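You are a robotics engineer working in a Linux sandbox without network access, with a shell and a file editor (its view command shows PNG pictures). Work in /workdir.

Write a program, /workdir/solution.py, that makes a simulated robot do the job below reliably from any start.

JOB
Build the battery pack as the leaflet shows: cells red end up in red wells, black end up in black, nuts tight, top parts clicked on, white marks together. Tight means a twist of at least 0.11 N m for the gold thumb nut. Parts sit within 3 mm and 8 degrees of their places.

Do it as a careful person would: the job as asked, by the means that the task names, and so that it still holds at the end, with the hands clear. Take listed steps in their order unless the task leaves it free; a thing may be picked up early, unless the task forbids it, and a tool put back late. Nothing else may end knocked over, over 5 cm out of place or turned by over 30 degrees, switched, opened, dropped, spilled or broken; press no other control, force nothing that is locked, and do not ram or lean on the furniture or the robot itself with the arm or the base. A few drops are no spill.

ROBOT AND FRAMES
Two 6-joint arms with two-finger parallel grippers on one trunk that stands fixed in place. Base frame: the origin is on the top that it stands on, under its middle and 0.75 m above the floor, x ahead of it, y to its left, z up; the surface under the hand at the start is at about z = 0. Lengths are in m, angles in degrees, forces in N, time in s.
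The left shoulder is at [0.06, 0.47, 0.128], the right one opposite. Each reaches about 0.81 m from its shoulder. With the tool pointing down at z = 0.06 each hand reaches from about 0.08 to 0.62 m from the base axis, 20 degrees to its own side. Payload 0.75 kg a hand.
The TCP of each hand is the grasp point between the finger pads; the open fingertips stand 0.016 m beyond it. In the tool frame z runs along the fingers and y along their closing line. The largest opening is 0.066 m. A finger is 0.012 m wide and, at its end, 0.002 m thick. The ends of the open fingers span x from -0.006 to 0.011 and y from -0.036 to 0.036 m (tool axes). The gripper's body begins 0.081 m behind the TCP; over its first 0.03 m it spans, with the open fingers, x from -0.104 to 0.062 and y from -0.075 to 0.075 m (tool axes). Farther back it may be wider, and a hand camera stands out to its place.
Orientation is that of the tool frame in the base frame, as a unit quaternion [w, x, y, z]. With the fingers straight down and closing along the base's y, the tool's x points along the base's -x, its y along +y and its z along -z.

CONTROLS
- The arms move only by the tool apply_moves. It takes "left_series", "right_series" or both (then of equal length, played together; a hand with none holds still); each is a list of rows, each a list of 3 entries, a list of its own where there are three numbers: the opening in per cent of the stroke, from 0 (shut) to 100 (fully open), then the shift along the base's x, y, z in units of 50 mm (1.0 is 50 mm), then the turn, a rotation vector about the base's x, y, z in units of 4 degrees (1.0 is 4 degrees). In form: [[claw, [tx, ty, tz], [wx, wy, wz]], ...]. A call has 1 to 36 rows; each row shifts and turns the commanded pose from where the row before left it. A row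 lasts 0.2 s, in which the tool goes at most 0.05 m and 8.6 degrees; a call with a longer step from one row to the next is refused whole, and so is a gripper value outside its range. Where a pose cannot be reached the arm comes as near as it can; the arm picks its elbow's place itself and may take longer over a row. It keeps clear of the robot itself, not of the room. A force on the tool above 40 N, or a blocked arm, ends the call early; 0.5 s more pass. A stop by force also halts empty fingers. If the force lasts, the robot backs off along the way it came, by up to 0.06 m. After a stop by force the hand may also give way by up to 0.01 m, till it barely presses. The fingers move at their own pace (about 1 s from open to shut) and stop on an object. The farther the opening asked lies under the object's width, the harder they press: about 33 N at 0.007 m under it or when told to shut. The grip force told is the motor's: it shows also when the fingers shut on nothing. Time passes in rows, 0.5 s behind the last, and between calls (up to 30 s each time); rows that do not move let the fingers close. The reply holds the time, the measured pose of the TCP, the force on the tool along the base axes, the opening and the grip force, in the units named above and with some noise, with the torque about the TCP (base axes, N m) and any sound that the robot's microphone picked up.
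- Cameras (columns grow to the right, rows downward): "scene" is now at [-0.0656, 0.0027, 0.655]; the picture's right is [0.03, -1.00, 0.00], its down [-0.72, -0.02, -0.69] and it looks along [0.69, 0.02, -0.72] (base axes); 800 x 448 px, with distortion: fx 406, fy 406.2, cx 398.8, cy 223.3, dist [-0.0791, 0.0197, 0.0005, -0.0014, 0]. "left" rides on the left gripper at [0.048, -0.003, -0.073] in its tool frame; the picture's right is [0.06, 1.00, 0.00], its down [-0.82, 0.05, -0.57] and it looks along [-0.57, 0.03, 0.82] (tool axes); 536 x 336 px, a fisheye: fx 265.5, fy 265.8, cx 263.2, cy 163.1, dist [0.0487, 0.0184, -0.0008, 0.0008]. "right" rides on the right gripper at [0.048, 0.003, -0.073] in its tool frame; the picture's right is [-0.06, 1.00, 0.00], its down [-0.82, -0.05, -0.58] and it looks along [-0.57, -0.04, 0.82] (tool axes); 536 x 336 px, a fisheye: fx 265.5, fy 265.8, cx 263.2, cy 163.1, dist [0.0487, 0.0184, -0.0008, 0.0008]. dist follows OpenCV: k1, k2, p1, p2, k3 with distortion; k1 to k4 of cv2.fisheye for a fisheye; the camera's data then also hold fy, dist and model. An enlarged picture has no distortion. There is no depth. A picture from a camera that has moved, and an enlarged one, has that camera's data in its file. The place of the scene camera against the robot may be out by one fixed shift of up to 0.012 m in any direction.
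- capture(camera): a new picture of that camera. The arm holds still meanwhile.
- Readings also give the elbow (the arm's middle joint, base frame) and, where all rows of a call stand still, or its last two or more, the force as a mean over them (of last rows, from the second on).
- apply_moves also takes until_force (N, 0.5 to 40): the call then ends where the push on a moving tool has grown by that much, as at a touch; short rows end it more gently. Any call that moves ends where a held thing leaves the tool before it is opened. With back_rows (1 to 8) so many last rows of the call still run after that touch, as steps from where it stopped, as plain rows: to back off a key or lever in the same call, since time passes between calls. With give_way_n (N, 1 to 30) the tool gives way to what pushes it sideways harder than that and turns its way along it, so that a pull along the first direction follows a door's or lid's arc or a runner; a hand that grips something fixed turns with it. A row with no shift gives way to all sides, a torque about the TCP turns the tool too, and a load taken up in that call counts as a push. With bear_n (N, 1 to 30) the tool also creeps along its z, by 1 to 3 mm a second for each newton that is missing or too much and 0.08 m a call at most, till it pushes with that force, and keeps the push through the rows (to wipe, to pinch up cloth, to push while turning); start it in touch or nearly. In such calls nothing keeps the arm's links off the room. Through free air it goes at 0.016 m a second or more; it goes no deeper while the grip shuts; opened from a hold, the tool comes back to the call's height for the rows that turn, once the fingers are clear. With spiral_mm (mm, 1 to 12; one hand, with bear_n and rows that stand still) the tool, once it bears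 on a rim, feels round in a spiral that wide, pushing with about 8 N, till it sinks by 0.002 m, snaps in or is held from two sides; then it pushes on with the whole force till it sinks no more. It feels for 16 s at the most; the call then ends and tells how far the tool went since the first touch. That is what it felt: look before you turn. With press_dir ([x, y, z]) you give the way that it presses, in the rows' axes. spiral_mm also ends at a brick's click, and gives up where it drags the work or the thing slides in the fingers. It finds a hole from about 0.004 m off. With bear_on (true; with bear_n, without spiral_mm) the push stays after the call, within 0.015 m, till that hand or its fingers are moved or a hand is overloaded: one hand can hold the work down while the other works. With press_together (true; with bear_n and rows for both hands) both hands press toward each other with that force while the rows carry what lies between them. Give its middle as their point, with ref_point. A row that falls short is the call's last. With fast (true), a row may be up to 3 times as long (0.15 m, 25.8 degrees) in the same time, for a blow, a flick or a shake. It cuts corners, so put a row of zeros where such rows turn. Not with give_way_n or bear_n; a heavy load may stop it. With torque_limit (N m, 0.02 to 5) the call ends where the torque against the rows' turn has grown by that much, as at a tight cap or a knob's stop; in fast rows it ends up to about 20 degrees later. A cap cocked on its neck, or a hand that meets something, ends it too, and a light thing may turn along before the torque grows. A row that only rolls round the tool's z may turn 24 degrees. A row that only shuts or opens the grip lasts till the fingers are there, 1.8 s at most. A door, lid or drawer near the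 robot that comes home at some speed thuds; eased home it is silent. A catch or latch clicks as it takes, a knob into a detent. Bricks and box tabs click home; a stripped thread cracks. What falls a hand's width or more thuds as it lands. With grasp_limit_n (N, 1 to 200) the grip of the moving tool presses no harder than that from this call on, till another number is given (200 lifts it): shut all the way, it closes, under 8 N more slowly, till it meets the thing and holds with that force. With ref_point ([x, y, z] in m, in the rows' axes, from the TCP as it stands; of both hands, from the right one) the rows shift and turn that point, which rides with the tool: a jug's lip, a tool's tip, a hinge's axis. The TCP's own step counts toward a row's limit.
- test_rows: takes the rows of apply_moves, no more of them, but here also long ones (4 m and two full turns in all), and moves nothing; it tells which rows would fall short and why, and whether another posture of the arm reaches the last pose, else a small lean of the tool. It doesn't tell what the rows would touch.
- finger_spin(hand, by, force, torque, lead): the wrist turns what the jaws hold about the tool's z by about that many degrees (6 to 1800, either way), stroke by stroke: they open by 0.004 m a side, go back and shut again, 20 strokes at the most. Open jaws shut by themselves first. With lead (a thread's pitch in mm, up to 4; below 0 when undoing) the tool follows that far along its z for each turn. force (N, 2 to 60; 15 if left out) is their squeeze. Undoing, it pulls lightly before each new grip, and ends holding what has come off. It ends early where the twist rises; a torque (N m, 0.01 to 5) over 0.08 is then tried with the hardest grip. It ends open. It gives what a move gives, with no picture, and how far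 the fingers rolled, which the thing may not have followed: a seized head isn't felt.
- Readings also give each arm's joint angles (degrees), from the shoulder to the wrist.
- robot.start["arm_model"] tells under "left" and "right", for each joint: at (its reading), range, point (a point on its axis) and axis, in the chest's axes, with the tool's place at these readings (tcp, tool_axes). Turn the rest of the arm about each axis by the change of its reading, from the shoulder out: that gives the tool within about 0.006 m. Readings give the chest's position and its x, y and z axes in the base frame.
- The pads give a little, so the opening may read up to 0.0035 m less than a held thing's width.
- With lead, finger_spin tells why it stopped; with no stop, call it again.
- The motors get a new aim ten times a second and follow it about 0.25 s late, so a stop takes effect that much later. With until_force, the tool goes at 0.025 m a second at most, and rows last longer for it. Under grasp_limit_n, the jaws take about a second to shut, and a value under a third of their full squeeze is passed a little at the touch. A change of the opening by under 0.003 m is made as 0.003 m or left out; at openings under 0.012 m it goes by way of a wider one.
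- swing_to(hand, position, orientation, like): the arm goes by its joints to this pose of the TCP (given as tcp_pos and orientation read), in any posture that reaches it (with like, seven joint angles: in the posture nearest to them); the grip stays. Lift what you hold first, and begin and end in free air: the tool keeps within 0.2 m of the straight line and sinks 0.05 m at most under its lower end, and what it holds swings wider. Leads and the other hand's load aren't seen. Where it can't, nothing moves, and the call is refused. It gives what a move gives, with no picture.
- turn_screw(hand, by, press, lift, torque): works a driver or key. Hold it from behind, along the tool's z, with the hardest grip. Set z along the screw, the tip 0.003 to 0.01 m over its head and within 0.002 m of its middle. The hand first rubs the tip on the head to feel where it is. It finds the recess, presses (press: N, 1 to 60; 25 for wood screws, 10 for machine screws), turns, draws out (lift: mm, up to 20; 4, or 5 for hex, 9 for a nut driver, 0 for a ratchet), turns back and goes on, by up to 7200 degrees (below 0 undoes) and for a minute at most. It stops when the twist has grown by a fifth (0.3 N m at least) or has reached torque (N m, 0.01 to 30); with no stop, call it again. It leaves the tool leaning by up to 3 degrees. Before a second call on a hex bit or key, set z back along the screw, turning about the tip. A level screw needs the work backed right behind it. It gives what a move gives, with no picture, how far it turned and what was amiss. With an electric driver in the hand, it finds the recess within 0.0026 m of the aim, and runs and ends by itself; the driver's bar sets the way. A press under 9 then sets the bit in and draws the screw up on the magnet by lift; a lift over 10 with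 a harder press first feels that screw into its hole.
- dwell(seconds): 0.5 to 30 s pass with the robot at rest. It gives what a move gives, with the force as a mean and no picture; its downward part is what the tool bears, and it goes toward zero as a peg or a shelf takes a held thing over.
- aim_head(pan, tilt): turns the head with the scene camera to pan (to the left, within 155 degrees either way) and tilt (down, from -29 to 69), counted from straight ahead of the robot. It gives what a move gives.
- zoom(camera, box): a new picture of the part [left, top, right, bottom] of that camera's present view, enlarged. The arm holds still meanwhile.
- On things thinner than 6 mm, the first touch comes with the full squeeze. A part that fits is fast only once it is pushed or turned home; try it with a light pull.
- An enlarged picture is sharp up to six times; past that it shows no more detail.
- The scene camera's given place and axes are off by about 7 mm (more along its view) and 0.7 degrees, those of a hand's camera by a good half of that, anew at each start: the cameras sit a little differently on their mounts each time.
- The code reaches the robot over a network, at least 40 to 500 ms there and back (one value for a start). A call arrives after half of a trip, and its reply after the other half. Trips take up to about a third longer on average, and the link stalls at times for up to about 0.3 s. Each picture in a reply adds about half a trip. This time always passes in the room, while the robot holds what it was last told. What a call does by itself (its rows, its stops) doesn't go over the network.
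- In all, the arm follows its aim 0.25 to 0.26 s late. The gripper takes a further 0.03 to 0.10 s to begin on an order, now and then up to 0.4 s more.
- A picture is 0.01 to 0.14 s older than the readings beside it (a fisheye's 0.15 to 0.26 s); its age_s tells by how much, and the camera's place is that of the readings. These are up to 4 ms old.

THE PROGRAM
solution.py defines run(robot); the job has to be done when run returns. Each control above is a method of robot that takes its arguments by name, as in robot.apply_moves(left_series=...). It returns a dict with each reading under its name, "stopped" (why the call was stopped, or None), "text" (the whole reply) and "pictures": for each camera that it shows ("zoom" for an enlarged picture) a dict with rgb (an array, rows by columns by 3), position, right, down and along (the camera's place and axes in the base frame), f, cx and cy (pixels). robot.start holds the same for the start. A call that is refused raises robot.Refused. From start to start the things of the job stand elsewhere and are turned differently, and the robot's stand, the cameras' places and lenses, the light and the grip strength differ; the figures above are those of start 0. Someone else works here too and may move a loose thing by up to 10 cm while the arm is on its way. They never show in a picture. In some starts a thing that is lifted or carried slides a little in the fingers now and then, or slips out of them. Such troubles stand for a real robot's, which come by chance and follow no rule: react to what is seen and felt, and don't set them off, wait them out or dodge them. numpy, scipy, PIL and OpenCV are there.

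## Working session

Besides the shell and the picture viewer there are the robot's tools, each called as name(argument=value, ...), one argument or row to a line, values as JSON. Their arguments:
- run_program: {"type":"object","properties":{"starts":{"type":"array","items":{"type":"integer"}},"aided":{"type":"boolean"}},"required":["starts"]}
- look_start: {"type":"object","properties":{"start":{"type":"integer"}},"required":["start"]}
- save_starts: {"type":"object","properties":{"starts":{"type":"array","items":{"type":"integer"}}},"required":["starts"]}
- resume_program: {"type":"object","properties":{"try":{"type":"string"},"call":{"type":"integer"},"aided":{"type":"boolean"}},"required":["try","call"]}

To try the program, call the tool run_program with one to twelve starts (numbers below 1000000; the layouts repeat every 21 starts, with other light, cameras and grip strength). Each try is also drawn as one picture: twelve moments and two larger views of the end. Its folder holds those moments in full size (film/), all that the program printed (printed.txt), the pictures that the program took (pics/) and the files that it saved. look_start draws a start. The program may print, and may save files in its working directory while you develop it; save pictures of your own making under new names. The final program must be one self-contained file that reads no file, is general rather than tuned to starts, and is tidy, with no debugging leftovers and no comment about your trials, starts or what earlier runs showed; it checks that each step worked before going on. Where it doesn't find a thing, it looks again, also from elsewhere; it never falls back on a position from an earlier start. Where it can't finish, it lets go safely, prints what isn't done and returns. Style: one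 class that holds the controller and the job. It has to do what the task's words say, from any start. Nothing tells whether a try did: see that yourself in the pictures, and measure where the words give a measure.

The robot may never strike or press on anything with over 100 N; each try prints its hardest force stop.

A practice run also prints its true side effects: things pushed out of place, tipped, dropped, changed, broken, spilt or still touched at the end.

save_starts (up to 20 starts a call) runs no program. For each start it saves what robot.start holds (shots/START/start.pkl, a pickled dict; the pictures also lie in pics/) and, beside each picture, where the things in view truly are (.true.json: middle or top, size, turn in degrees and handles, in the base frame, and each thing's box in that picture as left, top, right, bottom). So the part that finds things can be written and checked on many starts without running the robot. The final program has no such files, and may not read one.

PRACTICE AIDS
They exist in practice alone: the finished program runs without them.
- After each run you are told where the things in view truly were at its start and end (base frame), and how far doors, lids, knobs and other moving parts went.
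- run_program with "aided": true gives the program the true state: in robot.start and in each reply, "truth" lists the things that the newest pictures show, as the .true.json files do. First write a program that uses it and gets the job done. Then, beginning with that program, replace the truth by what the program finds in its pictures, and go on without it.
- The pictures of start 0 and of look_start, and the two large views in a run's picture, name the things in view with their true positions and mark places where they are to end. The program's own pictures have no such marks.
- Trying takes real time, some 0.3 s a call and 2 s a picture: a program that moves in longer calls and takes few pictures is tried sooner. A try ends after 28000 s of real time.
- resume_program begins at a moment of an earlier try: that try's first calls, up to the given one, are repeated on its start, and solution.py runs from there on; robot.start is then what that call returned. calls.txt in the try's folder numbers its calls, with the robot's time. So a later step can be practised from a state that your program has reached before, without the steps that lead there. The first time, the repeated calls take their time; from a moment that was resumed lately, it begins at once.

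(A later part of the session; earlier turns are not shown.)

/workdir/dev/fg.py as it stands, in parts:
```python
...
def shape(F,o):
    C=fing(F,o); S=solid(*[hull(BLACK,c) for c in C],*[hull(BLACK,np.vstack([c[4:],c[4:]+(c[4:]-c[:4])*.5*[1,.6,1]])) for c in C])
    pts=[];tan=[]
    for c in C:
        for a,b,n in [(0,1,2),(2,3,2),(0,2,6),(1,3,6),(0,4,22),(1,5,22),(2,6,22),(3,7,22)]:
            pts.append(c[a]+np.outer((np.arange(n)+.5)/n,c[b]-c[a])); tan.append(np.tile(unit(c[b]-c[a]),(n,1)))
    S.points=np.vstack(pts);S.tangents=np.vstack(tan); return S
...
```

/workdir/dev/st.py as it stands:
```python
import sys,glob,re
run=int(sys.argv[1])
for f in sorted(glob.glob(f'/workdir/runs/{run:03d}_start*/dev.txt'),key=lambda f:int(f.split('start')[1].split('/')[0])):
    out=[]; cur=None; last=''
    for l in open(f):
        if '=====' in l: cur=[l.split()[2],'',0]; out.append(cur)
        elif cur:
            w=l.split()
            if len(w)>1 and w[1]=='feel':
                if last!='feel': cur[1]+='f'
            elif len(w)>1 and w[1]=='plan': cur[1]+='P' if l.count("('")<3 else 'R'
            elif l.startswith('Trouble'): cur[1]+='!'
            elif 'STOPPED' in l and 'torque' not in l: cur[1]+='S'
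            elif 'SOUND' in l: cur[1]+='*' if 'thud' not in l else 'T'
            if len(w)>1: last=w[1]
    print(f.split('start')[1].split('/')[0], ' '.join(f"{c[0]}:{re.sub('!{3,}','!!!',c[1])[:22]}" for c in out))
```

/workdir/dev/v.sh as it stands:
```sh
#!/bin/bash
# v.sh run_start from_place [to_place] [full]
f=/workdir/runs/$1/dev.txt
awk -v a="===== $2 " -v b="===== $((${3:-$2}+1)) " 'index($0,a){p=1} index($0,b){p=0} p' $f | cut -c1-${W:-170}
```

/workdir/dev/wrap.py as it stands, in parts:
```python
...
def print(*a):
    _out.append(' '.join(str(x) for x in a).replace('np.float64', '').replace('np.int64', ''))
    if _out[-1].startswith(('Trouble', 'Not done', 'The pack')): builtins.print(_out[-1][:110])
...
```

run_program(
  starts=[105,120,106,109,110,111,113,115,118,121,122,123],
)

```text
start 105: the program ran to its end; ended at 1823 s after 1276 calls; force stops 0; side effects: none; picture: runs/031_start105/film.png
truly, at the start (base frame, m): pack cell middle [0.525, -0.14, 0.038], turned 90.0 degrees; pack cell middle [0.525, -0.195, 0.038], turned 90.0 degrees; pack cell middle [0.476, -0.297, 0.038], turned 104.0 degrees; pack cell middle [0.386, -0.091, 0.038], turned 46.0 degrees; pack cell middle [0.428, -0.188, 0.038], turned 61.0 degrees; pack cell middle [0.422, -0.304, 0.038], turned 133.0 degrees; cell spacer frame middle [0.365, -0.22, 0.022], turned 90.0 degrees; cell link middle [0.466, 0.213, 0.016], turned -84.0 degrees; cell link middle [0.58, 0.068, 0.015], turned -112.0 degrees; cell link middle [0.471, 0.395, 0.016], turned 162.0 degrees; pack cover middle [0.36, 0.28, 0.025], turned 90.0 degrees; gold thumb nut middle [0.495, -0.339, 0.012], turned -142.0 degrees; gold thumb nut middle [0.363, 0.41, 0.012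], turned 16.0 degrees; balance module middle [0.363, 0.063, 0.011], turned 92.0 degrees; green plug-in fuse middle [0.522, 0.32, 0.01], turned 157.0 degrees; yellow dust cap middle [0.519, 0.414, 0.013], turned 89.0 degrees
truly, at the end (base frame, m): pack cell middle [0.42, 0.066, 0.05], turned 122.0 degrees; pack cell middle [0.42, -0.01, 0.05], turned 76.0 degrees; pack cell middle [0.453, 0.066, 0.05], turned 61.0 degrees; pack cell middle [0.453, 0.028, 0.05], turned 17.0 degrees; pack cell middle [0.42, 0.028, 0.05], turned 28.0 degrees; pack cell middle [0.453, -0.01, 0.05], turned -71.0 degrees; cell spacer frame middle [0.436, 0.028, 0.066], turned 90.0 degrees; cell link middle [0.437, -0.009, 0.087], turned -90.0 degrees; cell link middle [0.436, 0.067, 0.087], turned -90.0 degrees; cell link middle [0.437, 0.028, 0.087], turned -88.0 degrees; pack cover middle [0.436, 0.027, 0.106], turned 90.0 degrees; gold thumb nut middle [0.437, -0.05, 0.111], turned -107.0 degrees; gold thumb nut middle [0.436, 0.106, 0.111], turned -35.0 degrees; balance module middle [0.436, 0.0, 0.11], turned 90.0 degrees; green plug-in fuse middle [0.423, 0.043, 0.12], turned 89.0 degrees; yellow dust cap middle [0.447, 0.067, 0.112], turned 0.0 degrees
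Trouble: the link is no longer where it was.
The pack is built.

start 120: the program ran to its end; ended at 2176 s after 1387 calls; force stops 0; side effects: none; picture: runs/031_start120/film.png
truly, at the start (base frame, m): pack cell middle [0.546, -0.075, 0.038], turned -3.0 degrees; pack cell middle [0.525, -0.195, 0.038], turned 90.0 degrees; pack cell middle [0.551, -0.286, 0.038], turned 145.0 degrees; pack cell middle [0.465, -0.14, 0.038], turned 90.0 degrees; pack cell middle [0.465, -0.195, 0.038], turned 90.0 degrees; pack cell middle [0.456, -0.319, 0.038], turned 131.0 degrees; cell spacer frame middle [0.365, -0.22, 0.022], turned 90.0 degrees; cell link middle [0.341, 0.138, 0.016], turned -40.0 degrees; cell link middle [0.493, 0.255, 0.016], turned -65.0 degrees; cell link middle [0.579, 0.321, 0.015], turned -64.0 degrees; pack cover middle [0.36, 0.28, 0.025], turned 90.0 degrees; gold thumb nut middle [0.543, -0.33, 0.012], turned 170.0 degrees; gold thumb nut middle [0.407, 0.44, 0.012], turned 68.0 degrees; balance module middle [0.593, -0.033, 0.006], turned 86.0 degrees; green plug-in fuse middle [0.556, 0.377, 0.01], turned -23.0 degrees; yellow dust cap middle [0.446, 0.394, 0.013], turned 41.0 degrees
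truly, at the end (base frame, m): pack cell middle [0.419, 0.026, 0.05], turned -45.0 degrees; pack cell middle [0.421, 0.064, 0.05], turned 103.0 degrees; pack cell middle [0.417, -0.012, 0.05], turned 87.0 degrees; pack cell middle [0.45, -0.014, 0.05], turned -73.0 degrees; cell spacer frame middle [0.436, 0.025, 0.066], turned 87.0 degrees; cell link middle [0.437, 0.062, 0.087], turned 88.0 degrees; cell link middle [0.433, -0.013, 0.087], turned -91.0 degrees; cell link middle [0.435, 0.025, 0.087], turned -91.0 degrees; pack cover middle [0.435, 0.025, 0.106], turned 87.0 degrees; gold thumb nut middle [0.432, -0.053, 0.111], turned -161.0 degrees; gold thumb nut middle [0.439, 0.103, 0.111], turned -38.0 degrees; balance module middle [0.433, -0.002, 0.11], turned 86.0 degrees; green plug-in fuse middle [0.423, 0.042, 0.119], turned 87.0 degrees; yellow dust cap middle [0.449, 0.065, 0.112], turned -67.0 degrees
Trouble: the fingers missed the module.
The pack is built.

start 106: the program ran to its end; ended at 2551 s after 1556 calls; force stops 0; side effects: none; picture: runs/031_start106/film.png
truly, at the start (base frame, m): pack cell middle [0.625, -0.14, 0.038], turned 90.0 degrees; pack cell middle [0.625, -0.195, 0.038], turned 90.0 degrees; pack cell middle [0.622, -0.354, 0.038], turned 45.0 degrees; pack cell middle [0.48, -0.1, 0.038], turned -65.0 degrees; pack cell middle [0.565, -0.195, 0.038], turned 90.0 degrees; pack cell middle [0.552, -0.33, 0.038], turned -171.0 degrees; cell spacer frame middle [0.465, -0.22, 0.022], turned 90.0 degrees; cell link middle [0.648, 0.163, 0.016], turned 125.0 degrees; cell link middle [0.593, 0.252, 0.016], turned 163.0 degrees; cell link middle [0.597, 0.339, 0.016], turned -26.0 degrees;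 pack cover middle [0.547, 0.455, 0.017], turned -7.0 degrees; gold thumb nut middle [0.629, -0.306, 0.012], turned 114.0 degrees; balance module middle [0.457, -0.029, 0.011], turned 80.0 degrees; green plug-in fuse middle [0.54, 0.28, 0.021], turned 90.0 degrees; yellow dust cap middle [0.539, 0.37, 0.013], turned -99.0 degrees; battery pack leaflet middle [0.273, -0.014, 0.133], turned 93.0 degrees
truly, at the end (base frame, m): pack cell middle [0.52, 0.069, 0.05], turned -164.0 degrees; pack cell middle [0.553, 0.069, 0.05], turned -48.0 degrees; pack cell middle [0.52, 0.031, 0.05], turned -29.0 degrees; pack cell middle [0.52, -0.007, 0.05], turned 76.0 degrees; cell spacer frame middle [0.537, 0.031, 0.066], turned 90.0 degrees; cell link middle [0.536, 0.031, 0.087], turned 90.0 degrees; cell link middle [0.537, 0.068, 0.087], turned -90.0 degrees; cell link middle [0.536, -0.007, 0.087], turned -90.0 degrees; pack cover middle [0.537, 0.031, 0.106], turned 90.0 degrees; gold thumb nut middle [0.537, -0.047, 0.111], turned 113.0 degrees; gold thumb nut middle [0.536, 0.109, 0.111], turned 162.0 degrees; balance module middle [0.538, 0.004, 0.11], turned 90.0 degrees; green plug-in fuse middle [0.525, 0.047, 0.119], turned 91.0 degrees; yellow dust cap middle [0.549, 0.071, 0.112], turned -112.0 degrees
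The pack is built.

start 109: the program ran to its end; ended at 2046 s after 1340 calls; force stops 0; side effects: none; picture: runs/031_start109/film.png
truly, at the start (base frame, m): pack cell middle [0.525, -0.14, 0.038], turned 90.0 degrees; pack cell middle [0.525, -0.195, 0.038], turned 90.0 degrees; pack cell middle [0.484, -0.331, 0.038], turned 127.0 degrees; pack cell middle [0.369, -0.072, 0.038], turned 124.0 degrees; pack cell middle [0.465, -0.195, 0.038], turned 90.0 degrees; pack cell middle [0.441, -0.341, 0.038], turned 132.0 degrees; cell spacer frame middle [0.365, -0.22, 0.022], turned 90.0 degrees; cell link middle [0.547, -0.022, 0.016], turned 92.0 degrees; cell link middle [0.459, 0.222, 0.016], turned 4.0 degrees; cell link middle [0.515, 0.416, 0.016], turned 157.0 degrees; pack cover middle [0.301, 0.305, 0.02], turned -178.0 degrees; gold thumb nut middle [0.567, -0.353, 0.012], turned 159.0 degrees; gold thumb nut middle [0.414, 0.408, 0.012], turned 5.0 degrees; balance module middle [0.489, 0.168, 0.011], turned 125.0 degrees; green plug-in fuse middle [0.358, 0.416, 0.01], turned -49.0 degrees; yellow dust cap middle [0.495, 0.355, 0.013], turned -31.0 degrees
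truly, at the end (base frame, m): pack cell middle [0.421, 0.029, 0.05], turned -43.0 degrees; pack cell middle [0.422, -0.009, 0.05], turned 143.0 degrees; pack cell middle [0.421, 0.067, 0.05], turned 107.0 degrees; pack cell middle [0.455, -0.008, 0.05], turned -84.0 degrees; cell spacer frame middle [0.438, 0.029, 0.066], turned 91.0 degrees; cell link middle [0.438, 0.067, 0.087], turned 92.0 degrees; cell link middle [0.438, -0.009, 0.087], turned 91.0 degrees; cell link middle [0.438, 0.029, 0.087], turned 91.0 degrees; pack cover middle [0.438, 0.029, 0.106], turned 91.0 degrees; gold thumb nut middle [0.439, -0.049, 0.111], turned 173.0 degrees; gold thumb nut middle [0.436, 0.107, 0.111], turned -50.0 degrees; balance module middle [0.439, 0.002, 0.11], turned 91.0 degrees; green plug-in fuse middle [0.426, 0.045, 0.119], turned 92.0 degrees; yellow dust cap middle [0.449, 0.069, 0.112], turned -105.0 degrees
The pack is built.

start 110: the program ran to its end; ended at 1962 s after 1372 calls; force stops 0; side effects: none; picture: runs/031_start110/film.png
truly, at the start (base frame, m): pack cell middle [0.525, -0.14, 0.038], turned 90.0 degrees; pack cell middle [0.525, -0.195, 0.038], turned 90.0 degrees; pack cell middle [0.491, -0.36, 0.038], turned -116.0 degrees; pack cell middle [0.341, -0.013, 0.038], turned 16.0 degrees; pack cell middle [0.465, -0.195, 0.038], turned 90.0 degrees; pack cell middle [0.429, -0.313, 0.038], turned -148.0 degrees; cell spacer frame middle [0.365, -0.22, 0.022], turned 90.0 degrees; cell link middle [0.598, 0.35, 0.011], turned -178.0 degrees; cell link middle [0.431, 0.214, 0.016], turned 133.0 degrees; cell link middle [0.412, 0.422, 0.016], turned -54.0 degrees; pack cover middle [0.36, 0.28, 0.025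], turned 90.0 degrees; gold thumb nut middle [0.559, -0.342, 0.012], turned 16.0 degrees; gold thumb nut middle [0.53, 0.357, 0.012], turned 169.0 degrees; balance module middle [0.555, 0.103, 0.011], turned 159.0 degrees; green plug-in fuse middle [0.423, 0.341, 0.01], turned 15.0 degrees; yellow dust cap middle [0.494, 0.29, 0.013], turned 167.0 degrees
truly, at the end (base frame, m): pack cell middle [0.426, 0.069, 0.05], turned 107.0 degrees; pack cell middle [0.425, 0.031, 0.05], turned -45.0 degrees; pack cell middle [0.458, -0.007, 0.05], turned -68.0 degrees; pack cell middle [0.459, 0.031, 0.05], turned 45.0 degrees; pack cell middle [0.425, -0.007, 0.05], turned 61.0 degrees; pack cell middle [0.459, 0.069, 0.05], turned -33.0 degrees; cell spacer frame middle [0.442, 0.031, 0.066], turned 90.0 degrees; cell link middle [0.442, -0.007, 0.087], turned 90.0 degrees; cell link middle [0.443, 0.031, 0.087], turned -91.0 degrees; cell link middle [0.442, 0.068, 0.087], turned 89.0 degrees; pack cover middle [0.442, 0.032, 0.106], turned 89.0 degrees; gold thumb nut middle [0.441, -0.047, 0.111], turned 41.0 degrees; gold thumb nut middle [0.443, 0.109, 0.111], turned 122.0 degrees; balance module middle [0.442, 0.005, 0.11], turned 89.0 degrees; green plug-in fuse middle [0.428, 0.047, 0.12], turned 90.0 degrees; yellow dust cap middle [0.454, 0.071, 0.112], turned 167.0 degrees
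Trouble: the right arm was stopped (stopped in row 7 (right hand): the held thing left the tool; the commanded
The pack is built.

start 111: the program ran to its end; ended at 2215 s after 1602 calls; force stops 0; side effects: none; picture: runs/031_start111/film.png
truly, at the start (base frame, m): pack cell middle [0.554, -0.104, 0.038], turned -170.0 degrees; pack cell middle [0.575, -0.195, 0.038], turned 90.0 degrees; pack cell middle [0.412, -0.089, 0.038], turned 40.0 degrees; pack cell middle [0.515, -0.195, 0.038], turned 90.0 degrees; cell spacer frame middle [0.415, -0.22, 0.022], turned 90.0 degrees; cell link middle [0.385, 0.018, 0.016], turned 66.0 degrees; cell link middle [0.489, 0.235, 0.016], turned 121.0 degrees; cell link middle [0.451, 0.405, 0.016], turned -75.0 degrees; pack cover middle [0.41, 0.28, 0.025], turned 90.0 degrees; gold thumb nut middle [0.511, 0.408, 0.012], turned -63.0 degrees; balance module middle [0.58, 0.144, 0.011], turned 21.0 degrees; green plug-in fuse middle [0.606, 0.384, 0.01], turned -46.0 degrees; yellow dust cap middle [0.53, 0.306, 0.013], turned 74.0 degrees; battery pack leaflet middle [0.202, -0.001, 0.133], turned 90.0 degrees; cell holder middle [0.49, 0.03, 0.058], turned 90.0 degrees; battery kit tray middle [0.49, 0.03, 0.01], turned 90.0 degrees
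truly, at the end (base frame, m): pack cell middle [0.51, 0.029, 0.05], turned -171.0 degrees; pack cell middle [0.477, -0.008, 0.05], turned 59.0 degrees; pack cell middle [0.478, 0.067, 0.05], turned 40.0 degrees; pack cell middle [0.478, 0.029, 0.05], turned -45.0 degrees; cell spacer frame middle [0.494, 0.029, 0.066], turned -91.0 degrees; cell link middle [0.494, 0.067, 0.087], turned 89.0 degrees; cell link middle [0.494, -0.008, 0.087], turned 89.0 degrees; cell link middle [0.494, 0.029, 0.087], turned 89.0 degrees; pack cover middle [0.494, 0.029, 0.106], turned 90.0 degrees; gold thumb nut middle [0.493, -0.049, 0.111], turned -36.0 degrees; gold thumb nut middle [0.495, 0.107, 0.111], turned -99.0 degrees; balance module middle [0.494, 0.002, 0.11], turned 90.0 degrees; green plug-in fuse middle [0.482, 0.045, 0.12], turned 90.0 degrees; yellow dust cap middle [0.506, 0.069, 0.112], turned 58.0 degrees
Trouble: the cell does not go into its place.
The pack is built.

start 113: the program ran to its end; ended at 2111 s after 1359 calls; force stops 0; side effects: none; picture: runs/031_start113/film.png
truly, at the start (base frame, m): pack cell middle [0.603, -0.065, 0.038], turned 145.0 degrees; pack cell middle [0.575, -0.195, 0.038], turned 90.0 degrees; pack cell middle [0.575, -0.25, 0.038], turned 90.0 degrees; pack cell middle [0.45, -0.091, 0.038], turned -49.0 degrees; pack cell middle [0.515, -0.195, 0.038], turned 90.0 degrees; pack cell middle [0.462, -0.331, 0.038], turned 1.0 degrees; cell spacer frame middle [0.415, -0.22, 0.022], turned 90.0 degrees; cell link middle [0.445, 0.181, 0.016], turned 16.0 degrees; cell link middle [0.376, 0.187, 0.016], turned -13.0 degrees; cell link middle [0.552, 0.293, 0.016], turned 0.0 degrees; pack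 cover middle [0.371, 0.363, 0.021], turned 173.0 degrees; gold thumb nut middle [0.565, -0.32, 0.012], turned 90.0 degrees; gold thumb nut middle [0.528, 0.43, 0.012], turned 39.0 degrees; balance module middle [0.398, 0.024, 0.011], turned 145.0 degrees; green plug-in fuse middle [0.506, 0.314, 0.01], turned 161.0 degrees; yellow dust cap middle [0.516, 0.379, 0.013], turned 147.0 degrees
truly, at the end (base frame, m): pack cell middle [0.504, -0.005, 0.05], turned 156.0 degrees; pack cell middle [0.471, -0.005, 0.05], turned 91.0 degrees; pack cell middle [0.504, 0.033, 0.05], turned -94.0 degrees; pack cell middle [0.47, 0.071, 0.05], turned 106.0 degrees; pack cell middle [0.471, 0.033, 0.05], turned 89.0 degrees; cell spacer frame middle [0.487, 0.033, 0.066], turned -90.0 degrees; cell link middle [0.487, 0.07, 0.087], turned 90.0 degrees; cell link middle [0.487, -0.005, 0.087], turned 90.0 degrees; cell link middle [0.487, 0.033, 0.087], turned -89.0 degrees; pack cover middle [0.487, 0.032, 0.106], turned 91.0 degrees; gold thumb nut middle [0.487, -0.045, 0.111], turned 133.0 degrees; gold thumb nut middle [0.487, 0.111, 0.111], turned -5.0 degrees; balance module middle [0.488, 0.005, 0.11], turned 91.0 degrees; green plug-in fuse middle [0.475, 0.047, 0.119], turned 93.0 degrees; yellow dust cap middle [0.499, 0.072, 0.112], turned 57.0 degrees
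The pack is built.

start 115: the program ran to its end; ended at 2186 s after 1309 calls; force stops 0; side effects: none; picture: runs/031_start115/film.png
truly, at the start (base frame, m): pack cell middle [0.525, -0.14, 0.038], turned 90.0 degrees; pack cell middle [0.525, -0.195, 0.038], turned 90.0 degrees; pack cell middle [0.525, -0.286, 0.038], turned -44.0 degrees; pack cell middle [0.332, -0.018, 0.038], turned -26.0 degrees; pack cell middle [0.465, -0.195, 0.038], turned 90.0 degrees; pack cell middle [0.465, -0.25, 0.038], turned 90.0 degrees; cell spacer frame middle [0.365, -0.22, 0.022], turned 90.0 degrees; cell link middle [0.284, 0.292, 0.011], turned -172.0 degrees; cell link middle [0.515, 0.25, 0.016], turned 90.0 degrees; cell link middle [0.487, 0.466, 0.011], turned -87.0 degrees; pack cover middle [0.574, 0.389, 0.018], turned -78.0 degrees; gold thumb nut middle [0.535, -0.419, 0.007], turned -34.0 degrees; gold thumb nut middle [0.467, 0.321, 0.012], turned -104.0 degrees; balance module middle [0.349, 0.138, 0.011], turned 92.0 degrees; green plug-in fuse middle [0.402, 0.294, 0.01], turned 41.0 degrees; yellow dust cap middle [0.409, 0.419, 0.013], turned -110.0 degrees
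truly, at the end (base frame, m): pack cell middle [0.42, 0.069, 0.05], turned 104.0 degrees; pack cell middle [0.42, -0.007, 0.05], turned 165.0 degrees; pack cell middle [0.453, -0.007, 0.05], turned 74.0 degrees; pack cell middle [0.453, 0.031, 0.05], turned 20.0 degrees; pack cell middle [0.42, 0.031, 0.05], turned -29.0 degrees; pack cell middle [0.452, 0.069, 0.05], turned 75.0 degrees; cell spacer frame middle [0.436, 0.031, 0.066], turned 90.0 degrees; cell link middle [0.436, -0.006, 0.087], turned -89.0 degrees; cell link middle [0.436, 0.031, 0.087], turned 90.0 degrees; cell link middle [0.436, 0.07, 0.087], turned -90.0 degrees; pack cover middle [0.436, 0.03, 0.106], turned 90.0 degrees; gold thumb nut middle [0.437, -0.047, 0.111], turned -13.0 degrees; gold thumb nut middle [0.436, 0.109, 0.111], turned -145.0 degrees; balance module middle [0.436, 0.003, 0.11], turned 90.0 degrees; green plug-in fuse middle [0.423, 0.046, 0.119], turned 90.0 degrees; yellow dust cap middle [0.447, 0.07, 0.112], turned 160.0 degrees
The pack is built.

start 118: the program ran to its end; ended at 2149 s after 1466 calls; force stops 0; side effects: none; picture: runs/031_start118/film.png
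truly, at the start (base frame, m): pack cell middle [0.556, -0.092, 0.038], turned -23.0 degrees; pack cell middle [0.575, -0.195, 0.038], turned 90.0 degrees; pack cell middle [0.55, -0.323, 0.038], turned 43.0 degrees; pack cell middle [0.515, -0.14, 0.038], turned 90.0 degrees; pack cell middle [0.515, -0.195, 0.038], turned 90.0 degrees; pack cell middle [0.505, -0.307, 0.038], turned -147.0 degrees; cell spacer frame middle [0.415, -0.22, 0.022], turned 90.0 degrees; cell link middle [0.4, 0.077, 0.016], turned 155.0 degrees; cell link middle [0.596, 0.211, 0.016], turned -63.0 degrees; cell link middle [0.61, 0.333, 0.016], turned 178.0 degrees; pack cover middle [0.41, 0.28, 0.025], turned 90.0 degrees; gold thumb nut middle [0.609, -0.333, 0.012], turned 121.0 degrees; gold thumb nut middle [0.492, 0.396, 0.012], turned 120.0 degrees; balance module middle [0.498, 0.219, 0.011], turned -24.0 degrees; green plug-in fuse middle [0.588, 0.412, 0.01], turned -30.0 degrees; yellow dust cap middle [0.501, 0.337, 0.013], turned -116.0 degrees
truly, at the end (base frame, m): pack cell middle [0.475, -0.009, 0.05], turned 61.0 degrees; pack cell middle [0.507, 0.028, 0.05], turned 61.0 degrees; pack cell middle [0.474, 0.067, 0.05], turned 104.0 degrees; pack cell middle [0.475, 0.029, 0.05], turned -139.0 degrees; cell spacer frame middle [0.491, 0.029, 0.066], turned -90.0 degrees; cell link middle [0.491, 0.066, 0.087], turned 89.0 degrees; cell link middle [0.491, -0.01, 0.087], turned -90.0 degrees; cell link middle [0.491, 0.029, 0.087], turned 90.0 degrees; pack cover middle [0.491, 0.029, 0.106], turned 91.0 degrees; gold thumb nut middle [0.491, -0.05, 0.111], turned 140.0 degrees; gold thumb nut middle [0.491, 0.106, 0.111], turned 57.0 degrees; balance module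 middle [0.491, 0.002, 0.11], turned 90.0 degrees; green plug-in fuse middle [0.478, 0.045, 0.119], turned 90.0 degrees; yellow dust cap middle [0.502, 0.069, 0.112], turned -159.0 degrees
The pack is built.

start 121: the program ran to its end; ended at 2550 s after 1433 calls; force stops 2, the hardest at 40 N; side effects: none; picture: runs/031_start121/film.png
truly, at the start (base frame, m): pack cell middle [0.552, -0.019, 0.038], turned -130.0 degrees; pack cell middle [0.525, -0.195, 0.038], turned 90.0 degrees; pack cell middle [0.525, -0.25, 0.038], turned 90.0 degrees; pack cell middle [0.364, -0.018, 0.038], turned -99.0 degrees; pack cell middle [0.377, -0.102, 0.038], turned 156.0 degrees; pack cell middle [0.426, -0.338, 0.038], turned 73.0 degrees; cell spacer frame middle [0.365, -0.22, 0.022], turned 90.0 degrees; cell link middle [0.515, 0.19, 0.016], turned 90.0 degrees; cell link middle [0.532, 0.265, 0.016], turned 76.0 degrees; cell link middle [0.333, 0.285, 0.016], turned 77.0 degrees; pack cover middle [0.506, 0.436, 0.017], turned -121.0 degrees; gold thumb nut middle [0.533, -0.339, 0.012], turned -64.0 degrees; gold thumb nut middle [0.438, 0.339, 0.012], turned -46.0 degrees; balance module middle [0.44, 0.2, 0.011], turned 90.0 degrees; green plug-in fuse middle [0.53, 0.318, 0.01], turned -10.0 degrees; yellow dust cap middle [0.368, 0.401, 0.013], turned 46.0 degrees
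truly, at the end (base frame, m): pack cell middle [0.42, 0.034, 0.05], turned -140.0 degrees; pack cell middle [0.42, -0.004, 0.05], turned 163.0 degrees; pack cell middle [0.453, 0.034, 0.05], turned -26.0 degrees; pack cell middle [0.42, 0.071, 0.05], turned 141.0 degrees; cell spacer frame middle [0.437, 0.034, 0.066], turned 90.0 degrees; cell link middle [0.436, -0.004, 0.087], turned 91.0 degrees; cell link middle [0.437, 0.034, 0.087], turned 90.0 degrees; cell link middle [0.436, 0.072, 0.087], turned -90.0 degrees; pack cover middle [0.438, 0.034, 0.106], turned 90.0 degrees; gold thumb nut middle [0.437, -0.045, 0.111], turned -66.0 degrees; gold thumb nut middle [0.437, 0.111, 0.111], turned -80.0 degrees; balance module middle [0.438, 0.007, 0.11], turned 90.0 degrees; green plug-in fuse middle [0.427, 0.05, 0.12], turned 89.0 degrees; yellow dust cap middle [0.45, 0.074, 0.112], turned -59.0 degrees
The pack is built.

start 122: the program ran to its end; ended at 968 s after 635 calls; force stops 0; side effects: none; picture: runs/031_start122/film.png
truly, at the start (base frame, m): pack cell middle [0.508, -0.098, 0.038], turned 168.0 degrees; pack cell middle [0.525, -0.195, 0.038], turned 90.0 degrees; pack cell middle [0.525, -0.25, 0.038], turned 90.0 degrees; pack cell middle [0.349, 0.072, 0.038], turned -167.0 degrees; pack cell middle [0.465, -0.195, 0.038], turned 90.0 degrees; pack cell middle [0.435, -0.317, 0.038], turned 146.0 degrees; cell spacer frame middle [0.365, -0.22, 0.022], turned 90.0 degrees; cell link middle [0.58, 0.175, 0.015], turned 84.0 degrees; cell link middle [0.58, 0.263, 0.015], turned -94.0 degrees; cell link middle [0.545, 0.4, 0.016], turned -100.0 degrees; pack cover middle [0.335, 0.343, 0.024], turned -17.0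 degrees; gold thumb nut middle [0.528, -0.317, 0.012], turned 138.0 degrees; gold thumb nut middle [0.382, 0.409, 0.012], turned -148.0 degrees; balance module middle [0.44, 0.2, 0.011], turned 90.0 degrees; green plug-in fuse middle [0.534, 0.472, 0.005], turned -11.0 degrees; yellow dust cap middle [0.486, 0.403, 0.013], turned -154.0 degrees
truly, at the end (base frame, m): pack cell middle [0.424, 0.03, 0.05], turned -137.0 degrees; pack cell middle [0.423, -0.008, 0.05], turned 165.0 degrees; pack cell middle [0.457, 0.068, 0.05], turned 44.0 degrees; pack cell middle [0.457, 0.03, 0.05], turned -108.0 degrees; pack cell middle [0.424, 0.068, 0.05], turned 104.0 degrees; pack cell middle [0.456, -0.008, 0.05], turned -101.0 degrees; cell spacer frame middle [0.44, 0.03, 0.066], turned 90.0 degrees; cell link middle [0.44, 0.068, 0.087], turned 90.0 degrees; cell link middle [0.44, -0.008, 0.087], turned -90.0 degrees; cell link middle [0.44, 0.03, 0.087], turned -90.0 degrees; pack cover middle [0.335, 0.344, 0.024], turned -17.0 degrees; gold thumb nut middle [0.528, -0.317, 0.012], turned 138.0 degrees; gold thumb nut middle [0.382, 0.409, 0.012], turned -148.0 degrees; balance module middle [0.44, 0.2, 0.011], turned 90.0 degrees; green plug-in fuse middle [0.534, 0.472, 0.005], turned -11.0 degrees; yellow dust cap middle [0.486, 0.403, 0.013], turned -154.0 degrees
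Trouble: no way was found to bring a part to its place.
Trouble: no way was found to bring a part to its place.
Trouble: no way was found to bring a part to its place.
Trouble: no way was found to bring a part to its place.
Trouble: no way was found to bring a part to its place.
Trouble: no way was found to bring a part to its place.
Trouble: no way was found to bring a part to its place.
Trouble: no way was found to bring a part to its place.
Trouble: no way was found to bring a part to its place.
Trouble: no way was found to bring a part to its place.
Trouble: no way was found to bring a part to its place.
Trouble: no way was found to bring a part to its place.
Not done: the cover, a thumb nut, a thumb nut, the balance module, the fuse, the dust cap.

start 123: the program ran to its end; ended at 2868 s after 1647 calls; force stops 0; side effects: none; picture: runs/031_start123/film.png
truly, at the start (base frame, m): pack cell middle [0.525, -0.14, 0.038], turned 90.0 degrees; pack cell middle [0.525, -0.195, 0.038], turned 90.0 degrees; pack cell middle [0.551, -0.291, 0.038], turned -38.0 degrees; pack cell middle [0.425, -0.148, 0.038], turned -128.0 degrees; pack cell middle [0.42, -0.224, 0.038], turned 8.0 degrees; pack cell middle [0.446, -0.314, 0.038], turned -89.0 degrees; cell spacer frame middle [0.365, -0.22, 0.022], turned 90.0 degrees; cell link middle [0.546, 0.059, 0.016], turned -23.0 degrees; cell link middle [0.345, 0.174, 0.016], turned 44.0 degrees; cell link middle [0.558, 0.449, 0.015], turned -171.0 degrees; pack cover middle [0.412, 0.433, 0.016], turned -167.0 degrees; gold thumb nut middle [0.552, -0.335, 0.012], turned -68.0 degrees; gold thumb nut middle [0.333, 0.292, 0.012], turned 84.0 degrees; balance module middle [0.425,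 0.193, 0.011], turned -124.0 degrees; green plug-in fuse middle [0.414, 0.278, 0.01], turned -161.0 degrees; yellow dust cap middle [0.472, 0.356, 0.013], turned 4.0 degrees
truly, at the end (base frame, m): pack cell middle [0.423, 0.069, 0.05], turned 122.0 degrees; pack cell middle [0.423, -0.007, 0.05], turned 90.0 degrees; pack cell middle [0.423, 0.031, 0.05], turned 86.0 degrees; pack cell middle [0.456, 0.031, 0.05], turned -143.0 degrees; pack cell middle [0.456, 0.069, 0.05], turned 172.0 degrees; pack cell middle [0.456, -0.007, 0.05], turned 134.0 degrees; cell spacer frame middle [0.439, 0.031, 0.066], turned 90.0 degrees; cell link middle [0.439, 0.069, 0.087], turned -89.0 degrees; cell link middle [0.439, -0.007, 0.087], turned 90.0 degrees; cell link middle [0.44, 0.031, 0.087], turned 91.0 degrees; pack cover middle [0.438, 0.031, 0.106], turned 90.0 degrees; gold thumb nut middle [0.439, -0.047, 0.111], turned -39.0 degrees; gold thumb nut middle [0.439, 0.109, 0.111], turned 33.0 degrees; balance module middle [0.438, 0.004, 0.11], turned 90.0 degrees; green plug-in fuse middle [0.425, 0.047, 0.12], turned 90.0 degrees; yellow dust cap middle [0.472, 0.356, 0.013], turned 4.0 degrees
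Not done: the fuse, the dust cap.
```

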